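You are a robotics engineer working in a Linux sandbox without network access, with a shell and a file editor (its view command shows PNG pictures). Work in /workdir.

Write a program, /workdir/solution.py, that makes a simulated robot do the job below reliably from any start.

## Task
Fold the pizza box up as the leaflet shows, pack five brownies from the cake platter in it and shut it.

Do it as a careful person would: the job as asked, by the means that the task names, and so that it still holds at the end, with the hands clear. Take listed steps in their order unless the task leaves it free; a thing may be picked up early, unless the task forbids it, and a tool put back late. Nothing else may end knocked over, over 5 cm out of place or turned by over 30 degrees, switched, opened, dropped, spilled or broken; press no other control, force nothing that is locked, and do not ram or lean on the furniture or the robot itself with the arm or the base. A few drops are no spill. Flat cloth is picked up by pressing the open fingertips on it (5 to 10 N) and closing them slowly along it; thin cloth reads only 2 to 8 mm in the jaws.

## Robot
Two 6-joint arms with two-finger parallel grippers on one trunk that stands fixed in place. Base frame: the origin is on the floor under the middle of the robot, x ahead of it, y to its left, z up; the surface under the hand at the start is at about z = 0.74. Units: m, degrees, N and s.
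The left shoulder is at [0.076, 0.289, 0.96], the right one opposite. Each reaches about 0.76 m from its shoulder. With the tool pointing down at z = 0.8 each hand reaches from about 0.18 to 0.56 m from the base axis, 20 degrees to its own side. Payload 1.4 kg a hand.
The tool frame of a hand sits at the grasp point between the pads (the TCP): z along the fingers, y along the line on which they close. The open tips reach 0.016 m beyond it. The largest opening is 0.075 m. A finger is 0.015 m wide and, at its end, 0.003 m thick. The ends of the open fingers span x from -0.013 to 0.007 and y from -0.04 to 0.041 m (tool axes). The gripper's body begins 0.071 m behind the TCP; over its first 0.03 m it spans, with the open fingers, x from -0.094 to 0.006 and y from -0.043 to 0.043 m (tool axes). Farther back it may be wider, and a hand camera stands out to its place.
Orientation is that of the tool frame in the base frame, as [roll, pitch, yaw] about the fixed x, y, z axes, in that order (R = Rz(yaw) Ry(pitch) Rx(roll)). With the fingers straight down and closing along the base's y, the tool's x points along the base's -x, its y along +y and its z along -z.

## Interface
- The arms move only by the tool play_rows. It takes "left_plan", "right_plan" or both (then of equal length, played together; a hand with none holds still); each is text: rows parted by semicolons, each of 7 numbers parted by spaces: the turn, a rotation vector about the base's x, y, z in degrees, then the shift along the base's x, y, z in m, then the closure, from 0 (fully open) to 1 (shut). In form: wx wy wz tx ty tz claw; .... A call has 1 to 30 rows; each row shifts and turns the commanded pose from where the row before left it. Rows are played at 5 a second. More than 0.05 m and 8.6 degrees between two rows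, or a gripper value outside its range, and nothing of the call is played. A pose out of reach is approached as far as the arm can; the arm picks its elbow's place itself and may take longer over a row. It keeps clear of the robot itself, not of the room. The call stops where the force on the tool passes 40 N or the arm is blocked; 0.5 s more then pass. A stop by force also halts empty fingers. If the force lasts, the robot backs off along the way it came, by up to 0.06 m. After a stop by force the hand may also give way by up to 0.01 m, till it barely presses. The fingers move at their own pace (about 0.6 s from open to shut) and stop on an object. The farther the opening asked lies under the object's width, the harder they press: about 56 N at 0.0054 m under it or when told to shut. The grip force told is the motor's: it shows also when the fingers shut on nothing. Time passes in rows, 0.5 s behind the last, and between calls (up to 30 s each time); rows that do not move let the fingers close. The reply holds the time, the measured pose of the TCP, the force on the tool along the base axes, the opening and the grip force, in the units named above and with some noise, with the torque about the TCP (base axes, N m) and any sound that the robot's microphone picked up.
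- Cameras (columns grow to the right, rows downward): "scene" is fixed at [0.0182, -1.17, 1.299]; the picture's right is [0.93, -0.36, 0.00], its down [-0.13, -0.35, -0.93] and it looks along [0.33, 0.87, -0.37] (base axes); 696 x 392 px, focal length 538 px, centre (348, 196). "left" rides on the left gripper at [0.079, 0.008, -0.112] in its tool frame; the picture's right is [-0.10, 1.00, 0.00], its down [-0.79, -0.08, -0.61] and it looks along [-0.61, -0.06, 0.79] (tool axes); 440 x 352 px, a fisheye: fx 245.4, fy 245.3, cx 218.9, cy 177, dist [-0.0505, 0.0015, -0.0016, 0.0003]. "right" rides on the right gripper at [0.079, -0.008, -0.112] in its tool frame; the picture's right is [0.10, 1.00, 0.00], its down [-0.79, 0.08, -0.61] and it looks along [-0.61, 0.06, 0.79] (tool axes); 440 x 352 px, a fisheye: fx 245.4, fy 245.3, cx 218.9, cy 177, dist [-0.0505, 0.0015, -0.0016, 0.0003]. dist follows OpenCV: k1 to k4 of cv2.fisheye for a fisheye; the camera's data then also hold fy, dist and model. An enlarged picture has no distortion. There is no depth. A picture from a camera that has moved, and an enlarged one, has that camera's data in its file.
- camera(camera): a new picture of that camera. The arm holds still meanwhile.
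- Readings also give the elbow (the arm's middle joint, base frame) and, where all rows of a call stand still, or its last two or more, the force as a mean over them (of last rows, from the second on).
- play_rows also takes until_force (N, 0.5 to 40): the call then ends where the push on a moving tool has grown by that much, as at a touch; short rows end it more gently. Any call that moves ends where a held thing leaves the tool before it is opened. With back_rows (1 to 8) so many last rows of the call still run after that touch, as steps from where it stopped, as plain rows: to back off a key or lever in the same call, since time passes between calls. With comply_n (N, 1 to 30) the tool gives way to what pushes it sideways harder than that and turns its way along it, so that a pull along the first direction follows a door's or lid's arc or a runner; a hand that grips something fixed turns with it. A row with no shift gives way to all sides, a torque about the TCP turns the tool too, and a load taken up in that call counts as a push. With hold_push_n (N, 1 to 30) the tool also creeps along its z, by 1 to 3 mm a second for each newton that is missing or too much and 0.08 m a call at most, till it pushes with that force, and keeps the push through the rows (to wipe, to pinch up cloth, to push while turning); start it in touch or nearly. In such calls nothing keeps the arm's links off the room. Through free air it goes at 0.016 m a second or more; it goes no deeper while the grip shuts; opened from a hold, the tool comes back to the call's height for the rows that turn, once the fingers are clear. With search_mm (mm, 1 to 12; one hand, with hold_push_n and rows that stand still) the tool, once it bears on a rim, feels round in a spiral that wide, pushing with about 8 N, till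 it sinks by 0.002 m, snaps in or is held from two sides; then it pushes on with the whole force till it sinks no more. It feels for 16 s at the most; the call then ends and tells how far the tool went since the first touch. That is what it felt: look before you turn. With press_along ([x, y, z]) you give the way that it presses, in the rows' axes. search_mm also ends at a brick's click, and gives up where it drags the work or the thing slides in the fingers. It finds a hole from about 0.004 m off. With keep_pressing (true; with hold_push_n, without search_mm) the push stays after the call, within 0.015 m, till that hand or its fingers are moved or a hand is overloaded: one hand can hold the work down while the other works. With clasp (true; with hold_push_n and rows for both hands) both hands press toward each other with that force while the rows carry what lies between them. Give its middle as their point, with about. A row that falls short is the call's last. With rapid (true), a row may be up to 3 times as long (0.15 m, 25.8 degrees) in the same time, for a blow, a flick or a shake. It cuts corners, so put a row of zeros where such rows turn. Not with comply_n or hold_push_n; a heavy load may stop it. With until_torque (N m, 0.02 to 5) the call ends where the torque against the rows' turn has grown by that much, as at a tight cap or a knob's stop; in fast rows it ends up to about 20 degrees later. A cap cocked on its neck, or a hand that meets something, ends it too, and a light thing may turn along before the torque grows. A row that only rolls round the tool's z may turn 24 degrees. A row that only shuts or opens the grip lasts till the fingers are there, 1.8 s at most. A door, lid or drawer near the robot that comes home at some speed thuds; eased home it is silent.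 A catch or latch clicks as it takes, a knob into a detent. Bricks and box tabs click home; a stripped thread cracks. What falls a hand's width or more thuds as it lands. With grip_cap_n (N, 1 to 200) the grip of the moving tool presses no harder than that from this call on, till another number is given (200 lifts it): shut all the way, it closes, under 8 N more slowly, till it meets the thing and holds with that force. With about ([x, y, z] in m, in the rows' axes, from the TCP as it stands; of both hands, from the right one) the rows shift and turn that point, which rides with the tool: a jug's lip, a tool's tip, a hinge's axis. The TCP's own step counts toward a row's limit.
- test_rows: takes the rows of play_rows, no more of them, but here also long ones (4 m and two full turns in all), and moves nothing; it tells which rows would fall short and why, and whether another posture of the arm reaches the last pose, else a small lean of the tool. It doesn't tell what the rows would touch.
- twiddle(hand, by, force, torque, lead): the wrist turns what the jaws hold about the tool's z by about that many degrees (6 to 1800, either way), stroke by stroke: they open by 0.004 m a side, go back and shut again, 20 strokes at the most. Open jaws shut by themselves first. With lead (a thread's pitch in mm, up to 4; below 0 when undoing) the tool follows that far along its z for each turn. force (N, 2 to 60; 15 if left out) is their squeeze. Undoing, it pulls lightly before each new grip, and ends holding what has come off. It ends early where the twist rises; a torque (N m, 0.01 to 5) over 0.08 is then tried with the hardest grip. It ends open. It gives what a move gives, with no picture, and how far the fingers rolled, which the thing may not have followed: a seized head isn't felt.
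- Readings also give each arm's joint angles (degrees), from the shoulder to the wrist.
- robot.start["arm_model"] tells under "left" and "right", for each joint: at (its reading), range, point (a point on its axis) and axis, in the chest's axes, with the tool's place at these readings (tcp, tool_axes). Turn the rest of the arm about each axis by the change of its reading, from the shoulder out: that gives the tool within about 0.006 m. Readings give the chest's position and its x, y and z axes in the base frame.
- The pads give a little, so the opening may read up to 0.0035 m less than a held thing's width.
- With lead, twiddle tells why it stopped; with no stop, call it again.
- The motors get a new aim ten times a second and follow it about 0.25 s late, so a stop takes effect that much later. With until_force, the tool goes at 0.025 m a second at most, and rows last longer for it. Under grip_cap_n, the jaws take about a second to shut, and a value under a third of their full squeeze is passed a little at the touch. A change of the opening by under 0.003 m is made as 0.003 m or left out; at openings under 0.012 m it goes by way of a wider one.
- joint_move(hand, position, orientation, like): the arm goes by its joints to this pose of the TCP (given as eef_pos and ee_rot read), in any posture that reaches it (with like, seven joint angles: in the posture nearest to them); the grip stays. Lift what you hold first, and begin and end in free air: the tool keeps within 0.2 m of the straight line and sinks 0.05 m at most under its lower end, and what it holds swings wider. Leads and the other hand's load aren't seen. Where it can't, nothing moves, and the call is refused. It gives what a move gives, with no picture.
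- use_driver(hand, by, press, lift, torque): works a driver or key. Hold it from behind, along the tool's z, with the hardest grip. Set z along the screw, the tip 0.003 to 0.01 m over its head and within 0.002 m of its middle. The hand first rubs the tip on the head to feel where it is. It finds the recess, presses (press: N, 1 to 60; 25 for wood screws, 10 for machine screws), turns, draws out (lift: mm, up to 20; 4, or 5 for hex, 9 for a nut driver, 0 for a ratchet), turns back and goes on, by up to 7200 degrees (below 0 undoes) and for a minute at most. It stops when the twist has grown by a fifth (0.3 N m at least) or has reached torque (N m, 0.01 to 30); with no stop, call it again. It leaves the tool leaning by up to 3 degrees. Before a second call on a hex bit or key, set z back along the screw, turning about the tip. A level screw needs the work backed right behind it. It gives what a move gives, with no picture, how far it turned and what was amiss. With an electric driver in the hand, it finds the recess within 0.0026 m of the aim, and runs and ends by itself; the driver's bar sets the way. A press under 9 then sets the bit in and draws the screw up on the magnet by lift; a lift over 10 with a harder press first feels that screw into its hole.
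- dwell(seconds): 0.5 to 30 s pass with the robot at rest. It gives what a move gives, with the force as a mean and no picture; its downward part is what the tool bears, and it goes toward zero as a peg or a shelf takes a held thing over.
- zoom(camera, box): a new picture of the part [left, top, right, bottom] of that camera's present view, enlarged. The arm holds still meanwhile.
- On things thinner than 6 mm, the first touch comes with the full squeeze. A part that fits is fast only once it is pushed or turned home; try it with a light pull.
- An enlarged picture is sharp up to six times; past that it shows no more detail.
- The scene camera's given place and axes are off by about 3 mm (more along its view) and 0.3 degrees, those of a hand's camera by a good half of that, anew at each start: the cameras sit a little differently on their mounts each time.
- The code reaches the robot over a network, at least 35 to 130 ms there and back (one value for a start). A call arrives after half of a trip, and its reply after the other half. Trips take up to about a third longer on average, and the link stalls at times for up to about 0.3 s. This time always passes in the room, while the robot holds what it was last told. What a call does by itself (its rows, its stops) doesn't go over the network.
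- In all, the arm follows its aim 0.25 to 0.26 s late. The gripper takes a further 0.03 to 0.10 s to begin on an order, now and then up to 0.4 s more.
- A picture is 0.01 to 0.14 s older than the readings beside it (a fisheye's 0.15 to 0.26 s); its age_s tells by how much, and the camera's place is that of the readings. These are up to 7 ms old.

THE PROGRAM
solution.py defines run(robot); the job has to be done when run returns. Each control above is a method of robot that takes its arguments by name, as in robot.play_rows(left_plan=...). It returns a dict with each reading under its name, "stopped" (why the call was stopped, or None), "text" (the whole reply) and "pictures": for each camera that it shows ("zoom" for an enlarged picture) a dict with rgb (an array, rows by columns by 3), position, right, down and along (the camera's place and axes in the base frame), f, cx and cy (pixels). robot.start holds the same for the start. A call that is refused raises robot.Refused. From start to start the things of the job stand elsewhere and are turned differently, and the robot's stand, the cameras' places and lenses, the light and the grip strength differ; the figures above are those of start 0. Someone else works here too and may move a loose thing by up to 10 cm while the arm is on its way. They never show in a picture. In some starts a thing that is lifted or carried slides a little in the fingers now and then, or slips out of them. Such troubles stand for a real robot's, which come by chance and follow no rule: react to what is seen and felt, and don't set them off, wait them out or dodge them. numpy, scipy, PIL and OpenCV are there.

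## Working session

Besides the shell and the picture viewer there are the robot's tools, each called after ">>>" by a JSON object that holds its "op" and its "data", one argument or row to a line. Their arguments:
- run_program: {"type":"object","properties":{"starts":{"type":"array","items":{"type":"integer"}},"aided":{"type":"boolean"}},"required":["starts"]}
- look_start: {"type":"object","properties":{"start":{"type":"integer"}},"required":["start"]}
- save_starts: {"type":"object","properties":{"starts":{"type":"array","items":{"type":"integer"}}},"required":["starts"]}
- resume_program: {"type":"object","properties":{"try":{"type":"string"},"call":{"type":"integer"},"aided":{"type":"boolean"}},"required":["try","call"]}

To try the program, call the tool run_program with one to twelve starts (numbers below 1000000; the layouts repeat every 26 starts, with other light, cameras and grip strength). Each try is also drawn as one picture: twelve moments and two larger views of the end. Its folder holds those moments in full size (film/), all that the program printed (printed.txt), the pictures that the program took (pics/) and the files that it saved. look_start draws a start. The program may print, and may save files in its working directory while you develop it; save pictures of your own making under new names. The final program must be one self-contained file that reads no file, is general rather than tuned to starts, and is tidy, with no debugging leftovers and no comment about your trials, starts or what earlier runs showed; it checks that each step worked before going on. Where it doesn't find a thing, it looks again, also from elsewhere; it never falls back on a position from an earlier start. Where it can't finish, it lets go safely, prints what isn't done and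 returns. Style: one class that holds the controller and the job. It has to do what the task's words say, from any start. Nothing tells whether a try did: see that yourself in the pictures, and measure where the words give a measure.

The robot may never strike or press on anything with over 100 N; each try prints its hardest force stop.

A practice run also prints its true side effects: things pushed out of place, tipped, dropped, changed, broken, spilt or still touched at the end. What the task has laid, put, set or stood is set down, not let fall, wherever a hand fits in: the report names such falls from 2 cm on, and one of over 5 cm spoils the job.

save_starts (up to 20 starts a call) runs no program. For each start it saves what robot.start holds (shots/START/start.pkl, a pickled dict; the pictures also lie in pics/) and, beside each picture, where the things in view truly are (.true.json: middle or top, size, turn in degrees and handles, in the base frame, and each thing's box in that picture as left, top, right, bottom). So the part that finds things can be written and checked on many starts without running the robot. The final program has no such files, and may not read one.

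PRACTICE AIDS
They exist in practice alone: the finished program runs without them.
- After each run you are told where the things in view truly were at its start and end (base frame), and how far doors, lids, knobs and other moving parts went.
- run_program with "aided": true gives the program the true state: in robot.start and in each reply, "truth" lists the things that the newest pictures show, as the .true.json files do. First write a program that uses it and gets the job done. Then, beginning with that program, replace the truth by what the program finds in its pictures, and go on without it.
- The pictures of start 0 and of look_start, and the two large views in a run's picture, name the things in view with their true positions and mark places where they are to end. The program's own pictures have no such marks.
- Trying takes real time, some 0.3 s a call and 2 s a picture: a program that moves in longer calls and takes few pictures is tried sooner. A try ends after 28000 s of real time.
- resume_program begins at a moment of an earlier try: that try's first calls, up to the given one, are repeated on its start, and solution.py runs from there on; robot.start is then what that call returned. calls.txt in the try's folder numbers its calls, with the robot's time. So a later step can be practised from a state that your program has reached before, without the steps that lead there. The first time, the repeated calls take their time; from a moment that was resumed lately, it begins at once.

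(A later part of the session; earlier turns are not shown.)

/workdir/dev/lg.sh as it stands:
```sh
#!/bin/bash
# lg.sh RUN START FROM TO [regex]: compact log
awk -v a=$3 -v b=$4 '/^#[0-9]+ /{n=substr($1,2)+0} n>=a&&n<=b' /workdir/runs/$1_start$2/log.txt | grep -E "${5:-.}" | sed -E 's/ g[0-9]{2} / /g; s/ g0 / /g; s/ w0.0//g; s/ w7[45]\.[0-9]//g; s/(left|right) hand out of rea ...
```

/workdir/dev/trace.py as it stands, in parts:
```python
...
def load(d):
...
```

```bash
cd /workdir; cat src/d_job.py
```

```text
    # ------------------------------------------------------------ laying the box ready for a step

    def survey(self):
        """Find the blank and the platter, and calibrate both arms on the blank from several sides."""
        first = self.search('right', self.reading['pictures']['right'])
        self.reset(BOX, first, vec(0.03, 0.03, 0.1))
        for hand in HANDS:
            self.park(OTHER[hand])
            middle = SIDE[hand] * (self.state[BOX][1] - 0.09)
            for x, y, *pose in ((0.28, 0.05, 0.22, 0, -6), (0.33, 0.17, 0.16, -80, 0), (0.36, 0.05, 0.1, 35, 5)):
                self.overhead(hand, x, np.clip(middle + y, 0.03, 0.35), *pose)
                picture = self.look(hand)
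                self.learn_fingertips(hand, picture)
                self.note_brownies(hand, picture)
        if len(self.loose) < 3:
            self.seek_brownies()
        if not self.loose:
            raise GiveUp('no brownies are to be seen')
        self.platter_edge = np.median([brownie[0] for brownie in self.loose]) - 0.036
        self.table_edge = self.platter_edge - WORK_DEPTH

    def rim(self):
        """Points on the edges of all panels, in the box frame."""
        turns, shifts = fold_blank(self.state[FOLDS])
        return apply(turns[RIM_PANEL], RIM_POINT) + shifts[RIM_PANEL]

    def obstacles(self):
        return self.rim()[self.rim()[:, 2] > 0.008][::2]

    def room(self, places):
        """How many mm the box would have to spare at these places, toward the platter and the table's edge."""
        rim, (x, _, yaw) = self.rim()[::2], places.T
        far = (np.outer(np.cos(yaw), rim[:, 0]) - np.outer(np.sin(yaw), rim[:, 1]) - 0.008 * (rim[:, 2] > 0.012)).max(1)
        return 1000 * np.minimum(self.platter_edge - far - x + 0.004, x + np.minimum(0.1 * np.sin(yaw), 0) - self.table_edge - 0.035)

    def over_table(self, way):
        """How many mm the fingers keep off the platter and, where they are down on the table, off its edge."""
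        x, _, z = np.moveaxis(way.tcp + TIP[2] * way.tool[..., 2] - TABLE * Z, -1, 0)
        half = (np.asarray(way.width) / 2 + 0.005) * np.abs(way.tool[..., 0, 1])
        return 1000 * np.minimum(self.platter_edge - x - half + 0.5 * np.maximum(z - 0.03, 0), x - half - self.table_edge + (z > 0.008))

    def reach(self, hand, ways, places):
        """The least margin of a hand's waypoints, were the box at each of the places."""
        there = self.carried(stack(ways), places[:, None])
        return np.minimum(self.margin(hand, there), self.over_table(there)).min(1)

    def bench(self):
        """The place of the box (x, y, yaw) where both arms reach all of it."""
        return vec(min(0.376, self.platter_edge - 0.134), 0, 0)

    def places(self, turning=True):
        """Where the box is and where else it might stand, with the effort of getting it there."""
        here = self.state[BOX]
        places = np.array([here, *product(self.bench()[0] + np.arange(-0.096, 0.15, 0.012), np.arange(-0.1, 0.21, 0.05),
                                          np.radians(range(-21, 22, 7)) if turning else here[2:])])
        places = places[(self.room(places) > 0) | np.all(places == here, 1)]
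        effort = np.abs(places - here) @ [15, 10, 2] + np.any(places != here, 1) + 0.2 * np.maximum(12 - self.room(places), 0)
        return places, effort + np.abs(places - self.bench()) @ [70, 45, 25]

    def plan(self, choices, places=None, effort=0):
        """The best of the choices, where the box is or else at one of the places: its score, itself and the place."""
        places, best = self.state[None, BOX].copy() if places is None else places, (-np.inf,)
        for choice in sorted(choices, key=lambda choice: choice.cost):
            if 12 - choice.cost - np.min(effort) > best[0]:
                phases = choice.phases()
                margin = self.reach(choice.hand, phases[0][:1] + [way for phase in phases for way in phase[::-5]], places)
                scores = np.minimum(np.minimum(margin, 12), 3 * margin) - choice.cost - effort
                best = max(best, (scores.max(), choice, places[scores.argmax()]), key=lambda entry: entry[0])
        return best

    def arrange(self, choices, braced=False):
        """Pick one of the choices, move the box to where that is in reach, and bring the hands to their posts."""
        for attempt in range(5):
            score, choice, place = self.plan(choices)
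            if score < -4 - 3 * attempt:
                self.let_go()
                self.make_way(choices)
                continue
            self.glide(choice.hand, choice.phases()[0][0])
            self.look(choice.hand)
            if np.linalg.norm((self.state[BOX] - place) * [1, 1, 0.2]) > 0.025:
                self.let_go()
            elif not braced or self.bracing or self.brace(OTHER[choice.hand]):
                return choice
        raise GiveUp('the box cannot be brought to where it can be worked on')

    def make_way(self, choices):
        """Move the box to where one of the choices is in reach: by a side that is up, or else with a finger on it."""
        handles = [side for side in SIDES if self.angle(side) > 40]
        target = self.plan(choices, *self.places(bool(handles)))[2]
        movers = ([choice for side in handles for choice in self.side_choices(self.grip_phases, side)] if handles else
                  [Choice(0.1 * pitch + 20 * np.hypot(*spot), hand, partial(self.drag_phases, vec(*spot, CARD), turn(X, -SIDE[hand] * pitch) @ attitude(pitch=pitch)))
                   for hand, spot, pitch in product(HANDS, product((0, -0.05, 0.05), (0, -0.06, 0.06)), (0, 12, 24))])
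        mover = self.plan([choice._replace(cost=choice.cost + self.strain(choice.hand, choice.phases()[1][-1], target[None])[0])
                           for choice in movers])[1]
        self.glide(mover.hand, mover.phases()[0][0])
        self.look(mover.hand)
        if not handles:
            self.drag(mover, target)
        elif self.grip_side(mover):
            self.take_along(mover.hand, choices)
            self.release(mover.hand)
        self.look(mover.hand)

    def strain(self, hand, way, places):
        """A cost for the places that a hand can barely follow the box to."""
        return 2 * np.maximum(6 - self.reach(hand, [way], places), 0)

    def take_along(self, hand, choices):
        """Slide the box that a hand grips to the best place for one of the choices, and tell which that is."""
        places, effort = self.places()
        _, choice, place = self.plan(choices, places, effort + self.strain(hand, self.aim[hand], places))
        if np.any(place != self.state[BOX]):
            path = np.linspace(self.state[BOX], place, 4)[1:]
            self.move({hand: [self.carried(self.aim[hand], stop) for stop in path]}, step=0.02, still=1)
            self.state[BOX] = place
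            self.disturb(0.004, 2)
        return choice

    def release(self, hand):
        """Open the jaws a little and lift them off the standing panel that they grip."""
        way = self.aim[hand]._replace(width=0.03, wrench=np.zeros(6))
        self.settle({hand: [way, way._replace(tcp=way.tcp - 0.04 * way.tool[:, 2]), lifted(way, 0.085)]}, 0.03)
        self.disturb(0.002, 1)

    def drag_phases(self, spot, tool):
        """Waypoints to come over a spot of the box's floor, and to press on it with the shut fingers."""
        at = partial(self.way, tool=tool, width=0)
        return [[at(spot + up * Z) for up in (0.1, 0.02)],
                [at(spot + up * Z) for up in (0.012, 0.006, 0)] + [at(spot, force=-press * Z) for press in (3, 6, 10)]]

    def drag(self, choice, place):
        """Slide the flat blank to a place with a finger on it."""
        hand, (above, down) = choice.hand, choice.phases()
        self.settle({hand: above}, 0.01)
        self.move({hand: down})
        start, shift = self.true_pose(hand, loaded=True)[0], np.r_[(place - self.state[BOX])[:2], 0]
        pull = 5.5 * shift / (np.linalg.norm(shift) + 0.002) - 10 * Z
        pulling = down[-1]._replace(wrench=np.r_[pull, cross(down[-1].tool @ TIP, pull)])
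        self.move({hand: [pulling, pulling._replace(tcp=pulling.tcp + 1.08 * shift)]}, step=0.014, still=2)
        end = pulling._replace(tcp=self.true_pose(hand, loaded=True)[0], wrench=0.5 * down[-1].wrench)
        self.settle({hand: [end, lifted(end, 0.006), lifted(end, 0.11)._replace(width=OPEN)]}, 0.03)
        self.state[BOX][:2] += (end.tcp - start)[:2]
        self.disturb(0.008, 4)

    def brace_way(self, hand):
        return self.way(vec(-0.015, 0.078 * SIDE[hand], CARD), attitude(roll=-18 * SIDE[hand]), 0, force=-20 * Z)

    def brace(self, hand):
        """Hold the box's floor down with a hand's shut fingers. Tells whether they got there."""
        way = self.brace_way(hand)
        if self.settle({hand: self.over_the_box(hand, lifted(way, 0.02))}, 0.008, step=0.06, by_joints=True):
            self.move({hand: [lifted(way, height) for height in (0.012, 0.006, 0)]
                       + [way._replace(wrench=share * way.wrench) for share in (0.15, 0.35, 0.65, 1)]})
            self.bracing.add(hand)
            self.disturb(0.002, 0.5)
            self.observe(OTHER[hand], self.snap(OTHER[hand]))
        return hand in self.bracing

    def let_go(self):
        """Lift the hand that holds the box down, if one does."""
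        for hand in self.bracing:
            way = self.aim[hand]._replace(tcp=self.true_pose(hand, loaded=True)[0])
            self.settle({hand: [self.aim[hand]._replace(wrench=0.4 * way.wrench), lifted(way, 0.006), lifted(way, 0.1)]}, 0.03)
            self.disturb(0.002, 0.5)
        self.bracing.clear()
```

```bash
cd /workdir; cat src/c_move.py; grep -n "^#8[89]\|^#9[01]" -A1 runs/058_start25/log.txt | cut -c1-400; sed -n 88,93p runs/058_start25/calls.txt | cut -c1-900
```

```text
    def snap(self, hand):
        return self.robot.camera(camera=hand)['pictures'][hand]

    def overhead(self, hand, x, y, height, yaw, pitch):
        """Take a hand to a view of the table; y and yaw are given as for the left hand."""
        self.glide(hand, Way(vec(x, y * SIDE[hand], TABLE + height), attitude(yaw * SIDE[hand], pitch), OPEN, np.zeros(6)))

    def look(self, hand):
        """Find the box from where the hand is, or else from farther off."""
        for view in (None, (0.28, 0.1, 0.22, 0, -6), (0.3, 0.25, 0.23, -40, -3), (0.3, 0, 0.2, -20, 0), (0.4, 0.2, 0.2, -70, 0)):
            if view:
                self.let_go()
                self.overhead(hand, *view)
            picture = self.snap(hand)
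            if self.observe(hand, picture):
                return picture
        raise GiveUp('the box is not to be seen')

    # ------------------------------------------------------------ what the arms can reach

    def way(self, point, tool, width, tip=TIP, force=NONE, at=None):
        """A waypoint, given in the box frame: the tool's point tip is there, and pushes with force (or at does)."""
        origin, axes = self.box_frame()
        tool = axes @ tool
        arm, force = np.broadcast_arrays(tool @ (tip if at is None else at), force @ axes.T)
        return Way(origin + point @ axes.T - tool @ tip, tool, width, np.concatenate([force, cross(arm, force)], -1))

    def carried(self, way, place):
        """The waypoint as it would be if the box stood at this place (x, y, yaw)."""
        swing = spin((place[..., 2:] - self.state[BOX][2]) * Z)
        return Way(place * [1, 1, 0] + TABLE * Z + apply(swing, way.tcp - self.box_frame()[0]), swing @ way.tool, way.width,
                   np.concatenate([apply(swing, way.wrench[..., :3]), apply(swing, way.wrench[..., 3:])], -1))

    def motor_angles(self, hand, way):
        """The joints' readings at a waypoint, how far the command must lie beyond them, and the reach to spare."""
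        errors = self.state[ARM[hand]]
        q, spare = inverse(self.root[hand] + errors[12:15], way.tcp, way.tool)
        jacobian, weight = forward(self.root[hand], q)[2:4]
        give = apply(undo(jacobian), way.wrench) / STIFFNESS
        strain = np.linalg.norm(apply(jacobian[..., :3, :], give), axis=-1)
        give = give * (MOST_STRAIN / np.maximum(strain, MOST_STRAIN))[..., None]
        return q - errors[:6] - errors[6:12] * weight + FLEX * give, give, np.minimum(spare - 0.004, 0.4 * (0.125 - strain))

    def margin(self, hand, way):
        """How far a waypoint is within the arm's limits, in degrees of its joints or in mm."""
        q, give, spare = self.motor_angles(hand, way)
        tcp, tool, *_, balls = forward(self.root[hand], q + give)
        hull = tcp[..., None, :] + HULL @ undo(tool)
        ledge = (outside(hull, *LEDGE) - LEDGE_GAP - 0.012 * (np.abs(hull[..., 1]) > 0.22)).min(-1)
        ledge = np.minimum(ledge, outside(hull - self.root[hand], *COLUMN).min(-1) - LEDGE_GAP)
        for points, gap in ((hull, 0.046), (balls[..., 1:4, :], 0.09)):
            ledge = np.minimum(ledge, np.linalg.norm(points[..., :2] - POLE, axis=-1).min(-1) - gap)
        joints = [np.minimum(a - JOINT_RANGE[:, 0], JOINT_RANGE[:, 1] - a).min(-1) for a in (q, q + give)]
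        elbow = np.minimum(q, q + give)[..., 2] - ELBOW_BEND - np.radians(8)
        return np.minimum(1000 * np.minimum(spare, ledge - self.shy[hand]), np.degrees(np.min([elbow, *joints], 0)))

    def occupied(self, hand, way, commanded=False):
        """The room that an arm takes up at a waypoint, as the robot reckons it."""
        q, give, _ = self.motor_angles(hand, way)
        tcp, tool, *_, balls = forward(self.root[hand], q + give * commanded)
        halves = BULK[1] + np.asarray(way.width)[..., None, None] * np.outer(X, Y / 2)
        corners = (BULK[0][:, None] + halves[..., None, :] * CORNERS).reshape(*halves.shape[:-2], -1, 3)
        return tcp, tool, halves, tcp[..., None, :] + corners @ undo(tool), balls

    @staticmethod
    def between(one, other):
        """The gap in mm between two arms, each as occupied gives it."""
        gaps = [np.linalg.norm(one[4][..., None, :] - other[4][..., None, :, :], axis=-1).min((-1, -2)) - 2 * BALL]
        for (tcp, tool, halves, _, _), (*_, corners, balls) in ((one, other), (other, one)):
            for points, radius in ((corners, 0), (balls, BALL)):
                local = (points - tcp[..., None, :]) @ tool
                gaps += [outside(local, middle, halves[..., k, None, :]).min(-1) - radius for k, middle in enumerate(BULK[0])]
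        return 1000 * np.min(gaps, 0)

    def leeway(self, way, points):
        """The gap in mm between a hand at a waypoint and points that are given in the box frame."""
        origin, axes = self.box_frame()
        local = (origin + np.r_[points, [-Z]] @ axes.T - way.tcp[..., None, :]) @ way.tool
        body = np.minimum(outside(local, vec(-0.044, 0, -0.13), vec(0.05, 0.06, 0.07)),
                          outside(local, vec(0.05, 0, -0.125), vec(0.05, 0.02, 0.025)))
        local[..., 1] = np.abs(np.abs(local[..., 1]) - np.asarray(way.width)[..., None] / 2)
        normals, distances = finger_faces(0)
        return 1000 * np.minimum((local @ normals.T - distances).max(-1), body).min(-1)

    # ------------------------------------------------------------ moving the arms

    def rebase(self, hand, width, stopped=False):
        """Take the arm's present pose as the start of its next move. After a stop the robot does so, too."""
        q = inverse(self.root[hand], *self.read_pose(hand))[0]
        lag = 0 * q if stopped else inverse(self.root[hand], *self.command[hand])[0] - q
        self.lag[hand] = np.clip(lag, -2.5 * FRICTION_LAG, 2.5 * FRICTION_LAG)
        self.joints[hand], self.command[hand] = q, forward(self.root[hand], q + self.lag[hand])[:2]
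        self.aim[hand] = Way(*self.true_pose(hand), width, np.zeros(6))

    def row_count(self, hand, way, step, by_joints):
        ends = sum(self.motor_angles(hand, stack([self.aim[hand], way]))[:2])
        tcp, tool = forward(self.root[hand], ends)[:2]
        swing = np.abs(ends[1] - ends[0]).max() / 0.23 if by_joints else np.linalg.norm(rotvec_of(tool[1] @ tool[0].T)) / 0.115
        return int(max(np.linalg.norm(tcp[1] - tcp[0]) / step, abs(way.width - self.aim[hand].width) / step, swing)) + 1

    def row(self, hand, way, share, by_joints):
        """The row that goes on to this share of the leg to a waypoint. It allows for the joints' give and friction."""
        start = self.aim[hand]
        tcp, width, wrench = (start[k] + share * (way[k] - start[k]) for k in (0, 2, 3))
        if by_joints:
            first, last = sum(self.motor_angles(hand, stack([start, way]))[:2])
            q, give = first + (last - first) * (1 - np.cos(np.pi * share) + 2 * share) / 4, 0
        else:
            tool = spin(share * rotvec_of(way.tool @ start.tool.T)) @ start.tool
            q, give, _ = self.motor_angles(hand, Way(tcp, tool, width, wrench))
        lag, change = self.lag[hand], q - self.joints[hand]
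        most = np.maximum(FRICTION_LAG, np.abs(lag) - 0.2 * np.abs(change))
        self.lag[hand] = np.clip(lag + 6 * change, -np.where(lag < 0, most, FRICTION_LAG), np.where(lag > 0, most, FRICTION_LAG))
        (from_tcp, from_tool), (tcp, tool) = self.command[hand], forward(self.root[hand], q + give + self.lag[hand])[:2]
        self.joints[hand], self.command[hand] = q, (tcp, tool)
        return np.r_[np.degrees(rotvec_of(tool @ from_tool.T)), tcp - from_tcp, np.clip(1 - width / OPEN, 0, 1)]

    def move(self, plans, step=0.035, still=0, by_joints=False, **options):
        """Play each hand's waypoints, in step with the other's. Tells whether they were played to their end."""
        rows, legs = [], []
        last = max(map(len, plans.values())) - 1
        for leg in range(last + 1):
            ends = {hand: ways[min(leg, len(ways) - 1)] for hand, ways in plans.items()}
            count = max(self.row_count(hand, end, step, by_joints) for hand, end in ends.items())
            easing = [count - 0.25] * bool(still and leg == last)
            for share in np.r_[1:count, easing, count] / count:
                row = np.array([self.row(hand, end, share, by_joints) for hand, end in ends.items()])
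                size = max(np.linalg.norm(row[:, :3], axis=1).max() / 8.5, np.linalg.norm(row[:, 3:6], axis=1).max() / 0.049)
                parts = int(size / (3 if by_joints else 1)) + 1
                rows += [row / ([parts] * 6 + [1])] * parts
                legs += [leg] * parts
            self.aim.update(ends)
        rows = np.array(rows + [rows[-1] * ([0] * 6 + [1])] * still)
        if still:                                          # the fingers answer sooner than the arm
            rows[1:, :, 6] = rows[:-1, :, 6].copy()
        for first in range(0, len(rows), 30):
            texts = {hand + '_plan': ';'.join(' '.join('%.5f' % value for value in row) for row in rows[first:first + 30, number])
                     for number, hand in enumerate(plans)}
            self.reading = self.robot.play_rows(**texts, **options, **({'rapid': True} if by_joints else {}))
            self.clicks += str(self.reading.get('heard')).count('click')
            if self.reading['stopped'] or 'out of reach' in self.reading['text']:
                self.recover(plans)
                slipped = re.search(r'row (\d+).*held thing left', self.reading['stopped'] or '')
                leg = legs[min(first + int(slipped.group(1)), len(legs)) - 1] if slipped else None
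                return bool(slipped) and self.move({hand: ways[min(leg, len(ways) - 1):] for hand, ways in plans.items()},
                                                   step, still, by_joints, **options)
        return True

    def recover(self, moved):
        """After a call that fell short, go on from where the arms are, and press on the box again."""
        told = self.reading
        for hand in HANDS:
            held = self.aim[hand]
            self.shy[hand] += 0.001 * bool(re.search(hand + ' hand out of reach.*meet the robot', told['text']))
            if hand in moved or told['stopped']:
                self.rebase(hand, held.width, stopped=True)
                if hand in self.bracing and hand not in moved:
                    self.move({hand: [held._replace(tcp=self.aim[hand].tcp)]})
        self.reading = {**self.reading, 'stopped': told['stopped'], 'text': told['text']}

    def settle(self, plans, tolerance=0.002, **options):
        """Move through free air, and correct the last pose till it is met. Tells whether it nearly is."""
        self.move(plans, still=1, **options)
        for attempt in range(3):
            for hand, ways in plans.items():
                self.rebase(hand, ways[-1].width)
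            miss = max(np.linalg.norm(self.aim[hand].tcp - ways[-1].tcp) for hand, ways in plans.items())
            if miss < tolerance or attempt == 2:
                return miss < max(tolerance, 0.005)
            if 'other arm' in self.reading['text']:
                self.give_way([hand for hand in HANDS if hand not in plans and hand not in self.bracing] or list(plans))
            self.move({hand: ways[-1:] for hand, ways in plans.items()}, still=1)

    def give_way(self, hands):
        """Move these hands a little up and out to their own sides."""
        self.move({hand: [self.aim[hand]._replace(tcp=self.aim[hand].tcp + vec(0, 0.05 * SIDE[hand], 0.02))] for hand in hands})

    def glide(self, hand, way, tolerance=0.02, **others):
        """Travel to a waypoint in free air, over the top of the box; the other hand travels along or makes room."""
        other, start = OTHER[hand], self.aim[hand]
        if not others and other not in self.bracing:
            path = stack([end._replace(tcp=tcp) for end in (start, way) for tcp in np.linspace(start.tcp, way.tcp, 6)[2:]])
            if self.between(self.occupied(hand, path), self.occupied(other, self.aim[other])).min() < 15:
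                self.park(other)
        return self.settle({name: self.over_the_box(name, end) for name, end in {hand: way, **others}.items()},
                           tolerance, step=0.06, by_joints=True)

    def over_the_box(self, hand, way):
        height = TABLE + max(0.045 + self.rim()[:, 2].max(), 0.075)
        return [lifted(end, max(height - end.tcp[2], 0)) for end in (self.aim[hand], way) if end.tcp[2] < height - 0.01] + [way]

    def park(self, hand):
        spot = Way(vec(0.3, 0.45 * SIDE[hand], TABLE + 0.24), attitude(), OPEN, np.zeros(6))
        if np.linalg.norm(self.aim[hand].tcp - spot.tcp) > 0.03:
            self.settle({hand: self.over_the_box(hand, spot)}, 0.03, step=0.06, by_joints=True)
112:#88 t171 pinch:995 B328,-15,-1.0 fS=10 |r 110,-34,18 w44.9 g0 F1,-0,18  right hand out of reach, approached as far as the arm can: row 9 (row 9: the arm would meet the other arm; short by 0.002 m and 4.0 degrees)
113:#89 t172 pinch:997  |r 116,-35,25 w68.7 g0 F-1,1,19  right hand out of reach, approached as far as the arm can: row 2 (row 2: the arm would meet the other arm; short by 0.013 m and 2.0 degrees)
114:#90 t173 give_way:773  |l -73,110,140 w30.3 g0 F1,-2,1 
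115:#91 t175 pinch:997 B280,-36,-1.0 tilt24 fS=9 |r 55,-70,22 w74.8 g0 F-2,-3,-0 
116-#92 t177 pinch:997 B180,-35,-170.0 tilt114  |r 119,-36,73 w74.8 g0 F-1,-0,0 
88 170.6 s play_rows
89 171.7 s play_rows
90 172.8 s play_rows
91 175.1 s play_rows
92 176.7 s play_rows
93 176.8 s camera
```

```bash
cd /workdir; python3 - <<'E'
import pickle, numpy as np
t=pickle.load(open('runs/058_start25/trace.pkl','rb'))
print(type(t), len(t))
for k in range(86,93):
    e=t[k]
    if k==86: print([type(x) for x in e] if not isinstance(e,dict) else e.keys())
    print(k, str(e)[:900])
    print()
E
```

```text
<class 'list'> 103
[<class 'int'>, <class 'str'>, <class 'dict'>, <class 'dict'>]
86 (86, 'play_rows', {'right_plan': '0.57806 0.53135 0.22241 0.00571 0.00068 0.00250 0.12545;0.12504 0.77346 0.03729 0.00104 0.00030 -0.00390 0.12545;0.20513 0.17108 0.01121 -0.00201 -0.00050 -0.01394 0.12545;-0.11859 0.62781 0.00979 -0.00426 -0.00209 -0.01334 0.12545'}, {'stopped': None, 'text': "time_s: 161.8\nleft_eef_pos: [0.2552, 0.0549, 0.8769]\nleft_ee_rot: [-177.8, 26.8, 90.1]\nleft_contact_force: [0.6, -1.0, 0.2]\nleft_ft_torque: [-0.01, -0.04, 0.03]\nleft_grip_width: 0.0303\nleft_gripper_force: 0.0\nleft_joint angles: [46.1, 4.1, 0.0, 125.0, 32.3, 70.1, -41.0]\nleft_elbow: [0.0871, 0.2719, 1.2229]\nright_eef_pos: [0.4493, -0.0561, 0.7558]\nright_ee_rot: [175.0, 0.1, -90.4]\nright_contact_force: [-1.4, 0.3, 25.7]\nright_ft_torque: [-0.07, 0.87, -0.03]\nright_grip_width: 0.067\nright_gripper_force: 1.2\nright_joint angles: [35.4, 65.4, 0.0, 55.6, 63.0, 87.0, -54.3]\nright_elbow: [0.

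87 (87, 'play_rows', {'right_plan': '0.42449 -0.47197 -0.10886 -0.00208 0.00502 0.00844 0.30545;-0.01179 0.08980 -0.00434 -0.00098 -0.00011 0.00011 0.30545;-0.00000 0.00000 -0.00000 -0.00000 -0.00000 0.00000 0.36545;-0.00000 0.00000 -0.00000 -0.00000 -0.00000 0.00000 0.36545', 'grip_cap_n': 14}, {'stopped': None, 'text': "time_s: 168.1\nleft_eef_pos: [0.2549, 0.0551, 0.8769]\nleft_ee_rot: [-177.8, 26.8, 90.1]\nleft_contact_force: [0.4, 0.3, 0.6]\nleft_mean force: [0.55, -0.58, -0.2]\nleft_ft_torque: [-0.02, -0.03, 0.01]\nleft_grip_width: 0.0303\nleft_gripper_force: 0.1\nleft_joint angles: [46.1, 4.1, 0.0, 125.1, 32.3, 70.1, -41.0]\nleft_elbow: [0.0871, 0.2719, 1.2229]\nright_eef_pos: [0.4449, -0.0552, 0.7559]\nright_ee_rot: [174.5, 0.4, -90.4]\nright_contact_force: [1.4, -0.2, 24.1]\nright_mean force: [1.62, 0.6, 23.6]\nright_ft_torque: [-0.1, 0.75, 0.01]\nright_grip_width: 0.0595\nright_gr

88 (88, 'play_rows', {'right_plan': '-2.66972 0.98031 -0.57122 -0.03363 -0.01128 0.00331 0.31967;-0.50588 -2.53109 0.08774 -0.00612 -0.00282 0.00583 0.32657;-0.40680 -2.86756 0.23308 -0.00470 -0.00234 0.00484 0.33402;-0.33192 -3.11420 0.35240 -0.00366 -0.00196 0.00369 0.34201;-0.27749 -3.29066 0.44975 -0.00288 -0.00165 0.00258 0.35053;-0.23913 -3.41351 0.53064 -0.00229 -0.00138 0.00160 0.35956;-0.21269 -3.49777 0.60059 -0.00184 -0.00116 0.00076 0.36909;-0.19517 -3.55507 0.66420 -0.00148 -0.00096 0.00003 0.37909;-0.33658 -3.55537 1.25791 -0.00077 -0.00075 -0.00046 0.38667', 'grip_cap_n': 14}, {'stopped': None, 'text': "time_s: 170.6\nleft_eef_pos: [0.2503, 0.0562, 0.8765]\nleft_ee_rot: [-176.6, 26.7, 90.0]\nleft_contact_force: [-1.0, -1.5, -1.1]\nleft_ft_torque: [0.03, -0.2, -0.15]\nleft_grip_width: 0.0299\nleft_gripper_force: 0.2\nleft_joint angles: [46.2, 4.1, 0.0, 125.1, 33.2, 69.3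, -41.4

89 (89, 'play_rows', {'right_plan': '-2.09296 0.44411 0.77295 -0.01649 -0.01013 -0.01782 0.06667;1.15104 -4.20804 -0.62110 0.02155 0.00611 0.02085 0.06667;0.74134 -3.01204 -0.21116 0.01092 0.00457 0.01966 0.00000;0.08172 7.33304 -0.40263 -0.00148 -0.00150 -0.00380 0.00000;-0.02864 6.02705 0.31064 0.00288 -0.00034 0.00664 0.00000;0.19512 6.00318 -0.19512 0.00253 -0.00029 0.00652 0.00000;0.18085 5.66026 -0.17608 0.00145 -0.00024 0.01623 0.00000;0.18535 5.64657 -0.16909 0.00142 -0.00026 0.01624 0.00000;0.14120 4.22597 -0.12274 0.00099 -0.00024 0.01217 0.00000;0.04745 1.40686 -0.04020 0.00030 -0.00010 0.00405 0.00000;0.00000 0.00000 -0.00000 0.00000 -0.00000 0.00000 0.00000', 'grip_cap_n': 200}, {'stopped': None, 'text': "time_s: 171.7\nleft_eef_pos: [0.2447, 0.0583, 0.8753]\nleft_ee_rot: [-175.3, 26.2, 89.9]\nleft_contact_force: [-2.8, 0.0, 1.1]\nleft_ft_torque: [-0.1, -0.33, -0.17]\nleft_grip

90 (90, 'play_rows', {'left_plan': '-0.15478 -0.04252 0.07956 -0.00028 0.02541 0.00986 0.60000;-0.17242 -0.07711 0.07958 -0.00006 0.02464 0.01005 0.60000'}, {'stopped': None, 'text': "time_s: 172.8\nleft_eef_pos: [0.2565, 0.1042, 0.8978]\nleft_ee_rot: [-177.7, 27.3, 90.1]\nleft_contact_force: [0.9, -1.8, 0.7]\nleft_ft_torque: [0.0, -0.03, 0.04]\nleft_grip_width: 0.0303\nleft_gripper_force: 0.0\nleft_joint angles: [38.0, -4.3, 0.0, 128.0, 40.4, 67.3, -49.2]\nleft_elbow: [0.06, 0.3001, 1.2232]\nright_eef_pos: [0.4358, -0.0558, 0.7685]\nright_ee_rot: [-148.8, -1.1, -89.9]\nright_contact_force: [2.1, -0.2, 18.6]\nright_ft_torque: [0.06, 0.42, -0.05]\nright_grip_width: 0.0687\nright_gripper_force: 0.0\nright_joint angles: [45.1, 43.0, 0.0, 104.6, 9.9, 112.2, -49.8]\nright_elbow: [0.201, -0.1581, 1.1531]\nleft joints allow a turn about the tool's z of: [70.0, -180.0]\nchest position: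 [-0.0003, 0.

91 (91, 'play_rows', {'right_plan': '0.79915 5.33253 -0.09776 0.00587 0.00143 0.01829 0.00000;-0.65381 6.47201 -0.04759 0.00033 -0.00246 0.00427 0.00000;0.21190 5.57818 -0.18164 0.00299 0.00010 0.01316 0.00000;0.21663 5.56391 -0.17334 0.00299 0.00011 0.01320 0.00000;0.21971 5.55019 -0.16598 0.00295 0.00009 0.01321 0.00000;0.16609 4.15371 -0.12016 0.00214 0.00002 0.00991 0.00000;0.05559 1.38278 -0.03929 0.00068 -0.00001 0.00330 0.00000;0.00000 0.00000 -0.00000 0.00000 -0.00000 0.00000 0.00000'}, {'stopped': None, 'text': "time_s: 175.1\nleft_eef_pos: [0.2558, 0.1052, 0.8978]\nleft_ee_rot: [-177.6, 27.2, 90.2]\nleft_contact_force: [0.2, -1.4, 1.0]\nleft_ft_torque: [0.03, 0.0, 0.02]\nleft_grip_width: 0.0303\nleft_gripper_force: 0.0\nleft_joint angles: [37.9, -4.4, 0.0, 128.2, 40.5, 67.4, -49.2]\nleft_elbow: [0.06, 0.3001, 1.2232]\nright_eef_pos: [0.3886, -0.0871, 0.7813]\nright_ee_rot: [162.2,

92 (92, 'play_rows', {'right_plan': '1.48532 -4.72178 -0.53439 0.01898 0.01112 0.02192 0.00000;1.53512 -5.06203 -0.68419 0.02128 0.01175 0.02176 0.00000;0.29495 -2.89335 -0.65990 0.01434 0.00653 0.00735 0.00000;0.31026 -1.26173 -0.21566 0.00541 0.00263 0.00541 0.00000;0.00000 -0.00000 -0.00000 0.00000 0.00000 0.00000 0.00000'}, {'stopped': None, 'text': "time_s: 176.7\nleft_eef_pos: [0.2558, 0.1053, 0.8978]\nleft_ee_rot: [-177.6, 27.2, 90.2]\nleft_contact_force: [-0.1, -1.5, -0.3]\nleft_ft_torque: [-0.02, -0.04, -0.01]\nleft_grip_width: 0.0303\nleft_gripper_force: 0.1\nleft_joint angles: [37.9, -4.4, 0.0, 128.2, 40.5, 67.4, -49.2]\nleft_elbow: [0.06, 0.3001, 1.2232]\nright_eef_pos: [0.4479, -0.0564, 0.8322]\nright_ee_rot: [175.1, -0.3, -89.5]\nright_contact_force: [-1.0, -0.1, 0.3]\nright_ft_torque: [0.02, 0.0, 0.0]\nright_grip_width: 0.0748\nright_gripper_force: 0.1\nright_joint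 angles: [3
```

```bash
cd /workdir; for n in 9 2 14 1; do grep -B3 -A2 -i "stop" runs/058_start$n/log.txt | cut -c1-210; echo; done; grep -c MISS runs/058_start*/log.txt; grep -h "OOR\|out of reach" runs/058_start*/log.txt | cut -c1-220 | head -20; W=170 dev/lg.sh 058 0 88 102 | cut -c1-190
```

```text
#37 t72 pinch:986  |l 121,-1,21 w67.5 g0 F-0,-0,1 
#38 t73 pinch:986  |l 117,1,12 w67.5 g0 F-0,0,0 
#39 t75 pinch:986  |l 118,1,13 w67.5 g0 F-2,1,0 
#40 t76 pinch:987  |l 122,-3,4 w67.5 g0 F-0,-1,0 ol passed its limit at 40 N (the readings are from after the stop); the commanded pose is now the measured one
#41 t78 pinch:989  |l 123,-2,4 w70.7 g0 F-1,0,24 
#42 t84 pinch:990  |l 118,-5,4 w57.9 g11 F2,-2,24 

#61 t107 pinch:986  |l -122,35,14 w65.1 g0 F1,0,1 
#62 t109 pinch:987  |l -122,37,5 w65.1 g0 F0,0,17 
#63 t111 pinch:989  |l -123,37,4 w65.1 g1 F1,0,24  left hand out of reach, approached as far as the arm can: row 4 (row 4: the arm would meet the robot's body; short by 0.006 m and 1.0 degrees)
#64 t112 pinch:990  |l -123,44,3 w61.2 g0 F-0,-0,1 ol passed its limit at 42 N (the readings are from after the stop); the commanded pose is now the measured one
#65 t114 pinch:995 nS=1 |l -115,42,23 w48.6 g0 F-1,1,25 
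#66 t117 pinch:997 B362,7,1.0  |l -129,31,80 w74.9 g0 F1,-1,-0 
--
#72 t124 pinch:986  |l -119,36,11 w71.1 g0 F0,-1,-0 
#73 t126 pinch:987  |l -119,36,5 w73.8 g0 F-1,-0,20 
#74 t128 pinch:989  |l -119,37,4 w73.8 g0 F1,0,22  left hand out of reach, approached as far as the arm can: row 4 (row 4: the arm would meet the robot's body; short by 0.011 m and 2.0 degrees)
#75 t129 pinch:990 B364,8,1.0  |l -117,44,1 w67.2 g0 F-1,-0,0 ol passed its limit at 46 N (the readings are from after the stop); the commanded pose is now the measured one
#76 t131 pinch:995  |l -108,44,24 w51.1 g0 F-1,2,25 
#77 t134 pinch:997 B364,7,1.0  |l -122,31,82 w74.9 g0 F1,-2,-0 

#57 t107 arrange:873  SEE r ok 0.96 128  est 340,-109,-13.4 fS~3(5)±2
#58 t109 pinch:986  |r 119,2,19 w74.7 g0 F-1,0,1 
#59 t110 pinch:986  |r 116,-1,15 w74.7 g0 F0,0,-0 
#60 t111 pinch:987  |r 118,0,3 w74.7 g0 F-0,-0,1 ol passed its limit at 40 N (the readings are from after the stop); the commanded pose is now the measured one
#61 t113 pinch:989  |r 118,-1,1 w74.7 g0 F-1,-0,23 
#62 t119 pinch:990 B339,-103,-12.0  |r 115,2,2 w64.3 g10 F0,1,23 

#53 t100 pinch:986  |r -120,-35,14 w69.9 g0 F0,-1,1 
#54 t102 pinch:987  |r -119,-35,6 w69.7 g0 F-1,-1,18 
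#55 t103 pinch:989  |r -120,-32,5 w69.9 g1 F-0,-0,22  right hand out of reach, approached as far as the arm can: row 4 (row 4: the arm would meet the robot's body; short by 0.01 m and 2.0 degrees)
#56 t104 pinch:990 B385,3,1.0 nS=1 |r -117,-40,5 w62.6 g0 F-0,-0,5 ol passed its limit at 44 N (the readings are from after the stop); the commanded pose is now the measured one
#57 t107 pinch:995 nS=44 |r -113,-43,21 w51.6 g6 F-1,-3,23 
#58 t110 pinch:997 B386,3,1.0 nS=17 |r -129,-31,78 w75.1 g0 F1,2,0 

runs/058_start0/log.txt:1
runs/058_start1/log.txt:0
runs/058_start13/log.txt:0
runs/058_start14/log.txt:0
runs/058_start15/log.txt:1
runs/058_start2/log.txt:0
runs/058_start20/log.txt:0
runs/058_start22/log.txt:0
runs/058_start25/log.txt:1
runs/058_start4/log.txt:0
runs/058_start6/log.txt:0
runs/058_start9/log.txt:0
#85 t169 pinch:995 IW=11 WT=11 |l -25,180,11 w52.9 g12 F-1,5,23  left hand out of reach, approached as far as the arm can: row 6 (row 6: the arm would meet the other arm; short by 0.009 m and 2.0 degrees)
#86 t169 pinch:997  |l -25,180,11 w52.9 g11 F-2,4,24  left hand out of reach, approached as far as the arm can: row 1 (row 1: the arm would meet the other arm; short by 0.005 m and 5.0 degrees)
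#98 t191 pinch:997 IW=7 WT=1 |l -25,177,19 w56.9 g0 F1,-0,16  left hand out of reach, approached as far as the arm can: row 1 (row 1: the arm would meet the other arm; short by 0.006 m and 1.0 degrees)
#55 t103 pinch:989  |r -120,-32,5 w69.9 g1 F-0,-0,22  right hand out of reach, approached as far as the arm can: row 4 (row 4: the arm would meet the robot's body; short by 0.01 m and 2.0 degrees)
#61 t117 pinch:987  |r 118,-69,3 w75.0 g0 F2,2,9  right hand out of reach, approached as far as the arm can: row 5 (row 5: the arm would meet the other arm; short by 0.014 m and 1.0 degrees)
#62 t118 pinch:989  |r 119,-69,3 w74.8 g0 F3,2,8  right hand out of reach, approached as far as the arm can: row 1 (row 1: the arm would meet the other arm; short by 0.029 m and 2.0 degrees)
#63 t118 pinch:990 B380,-9,0.0  |r 117,-69,3 w68.8 g0 F2,2,9  right hand out of reach, approached as far as the arm can: row 1 (row 1: the arm would meet the other arm; short by 0.031 m and 3.0 degrees)
#64 t120 pinch:995 B376,-8,0.0  |r 116,-69,2 w58.4 g2 F-2,0,8  right hand out of reach, approached as far as the arm can: row 1 (row 1: the arm would meet the other arm; short by 0.042 m and 2.0 degrees)
#65 t121 pinch:997  |r 118,-67,24 w66.4 g0 F-1,1,14  right hand out of reach, approached as far as the arm can: row 5 (row 5: the arm would meet the other arm; short by 0.006 m and 3.0 degrees)
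#99 t181 twist_sid:1075 B372,4,0.0 fS=114 |r 75,1,35 w2.0 g55 F-2,0,3  right hand out of reach, approached as far as the arm can: row 7 (row 7: the arm would meet the other arm; short by 0.004 m and 4.0 degrees)
#100 t181 twist_sid:1076  |r 75,1,35 w2.0 g55 F-0,1,2  right hand out of reach, approached as far as the arm can: row 1 (row 1: the arm would meet the other arm; short by 0.005 m and 5.0 degrees)
#101 t183 release:916 B343,-3,3.0 fS=59 |r 72,-6,48 w30.0 g0 F1,0,0  right hand out of reach, approached as far as the arm can: row 3 (row 3: the arm would meet the other arm; short by 0.02 m and 0.0 degrees)
#107 t193 arrange:872  |l 113,25,99 w52.0 g0 F3,-2,-1  left hand out of reach, approached as far as the arm can: row 1 (row 1: joint 4 at its end (1 is at the shoulder); short by 0.007 m and 2.0 degrees)
#121 t220 release:916 B379,3,-1.0 fS=76 BW=-0 |l 128,13,118 w30.0 g0 F-4,2,-1  left hand out of reach, approached as far as the arm can: row 6 (row 6: joint 4 at its end (1 is at the shoulder); short by 0.006 m and 0.0 d
#122 t221 release:916  |l 93,38,91 w30.0 g0 F3,-2,1  left hand out of reach, approached as far as the arm can: row 2 (row 2: joint 4 at its end (1 is at the shoulder); short by 0.013 m and 4.0 degrees)
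#54 t105 pinch:987  |l 119,72,4 w66.4 g0 F0,1,5  left hand out of reach, approached as far as the arm can: row 4 (row 4: the arm would meet the other arm; short by 0.014 m and 1.0 degrees)
#55 t106 pinch:989  |l 118,71,4 w66.4 g0 F-1,1,3  left hand out of reach, approached as far as the arm can: row 1 (row 1: the arm would meet the other arm; short by 0.029 m and 2.0 degrees)
#56 t107 pinch:990 B365,-4,-1.0  |l 118,72,4 w60.7 g0 F-0,0,3  left hand out of reach, approached as far as the arm can: row 1 (row 1: the arm would meet the other arm; short by 0.031 m and 3.0 degrees)
#57 t108 pinch:995 B363,-4,0.0  |l 121,69,5 w49.9 g0 F2,-2,4  left hand out of reach, approached as far as the arm can: row 1 (row 1: the arm would meet the other arm; short by 0.042 m and 1.0 degrees)
#58 t110 pinch:997 B362,-4,0.0  |l 121,68,19 w60.8 g0 F-1,-1,10  left hand out of reach, approached as far as the arm can: row 4 (row 4: the arm would meet the other arm; short by 0.007 m and 3.0 degrees)
#88 pinch B371,5,1.0 IW=-0 WT=0 |l -21,169,44 F1,-0,0 
#89 pinch |l -31,186,79 F0,0,-0 
#90 pinch SEE l ok 0.87 124 est 374,2,0.7 IW~-3(-0)±3 fS~76(77)±2 fFE~-1(-5)±2 fBE~-5(-5)±2 nS~75(76)±1 nFE~-4(-4)±1 nBE~-8(-4)±2
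PINCH IW l from 0 est 0 inset 9 cap 10 rows 9 to 0 est -3
PLAN arrange s12 - l inner wall -0.022 [0. 0. 0.]
#91 arrange |l -23,181,87 w61.6 F-0,-0,-0 
#92 arrange SEE l ok 0.89 128 est 373,2,0.6 IW~-4(-0)±2 fS~76(77)±1 fFE~-1(-5)±2 fBE~-5(-5)±2 nS~75(76)±1 nFE~-4(-4)±1 nBE~-8(-4)±2
#93 pinch |l -22,182,13 w61.6 F0,0,1 
#94 pinch |l -25,183,2 w61.6 F-1,-1,18 
#95 pinch |l -25,184,1 w61.9 g1 F0,-1,26 
#96 pinch B371,6,1.0 |l -25,180,2 w54.7 F-0,2,26 
#97 pinch B371,5,1.0 IW=27 WT=13 |l -27,175,18 w50.8 F-1,2,23 
#98 pinch IW=7 WT=1 |l -25,177,19 w56.9 F1,-0,16 OOR other 0.006
#99 give_way |r 100,-107,162 w29.9 F2,2,1 
#100 pinch B373,-14,2.0 |l -10,158,44 F1,-0,-1 
#101 pinch |l -30,186,78 F-1,0,-1 
#102 pinch SEE l ok 0.65 89 est 375,-4,1.6 WT~2(1)±2 IW~40(7)±4 fS~77(77)±2 fFE~-1(-5)±2 fBE~-4(-5)±2 nS~75(76)±1 nFE~-4(-4)±1 nBE~-8(-4)±2
PINCH IW l from 0 est -4 inset 9 cap 14 rows 5 to 8 est 40
MARK stage3 #102 nFE=-4 nBE=-4 IW=7 nS=76 fFE=-5 fS=77 fBE=-5
MARK end #102 nFE=-4 nBE=-4 IW=7 nS=76 fFE=-5 fS=77 fBE=-5
```

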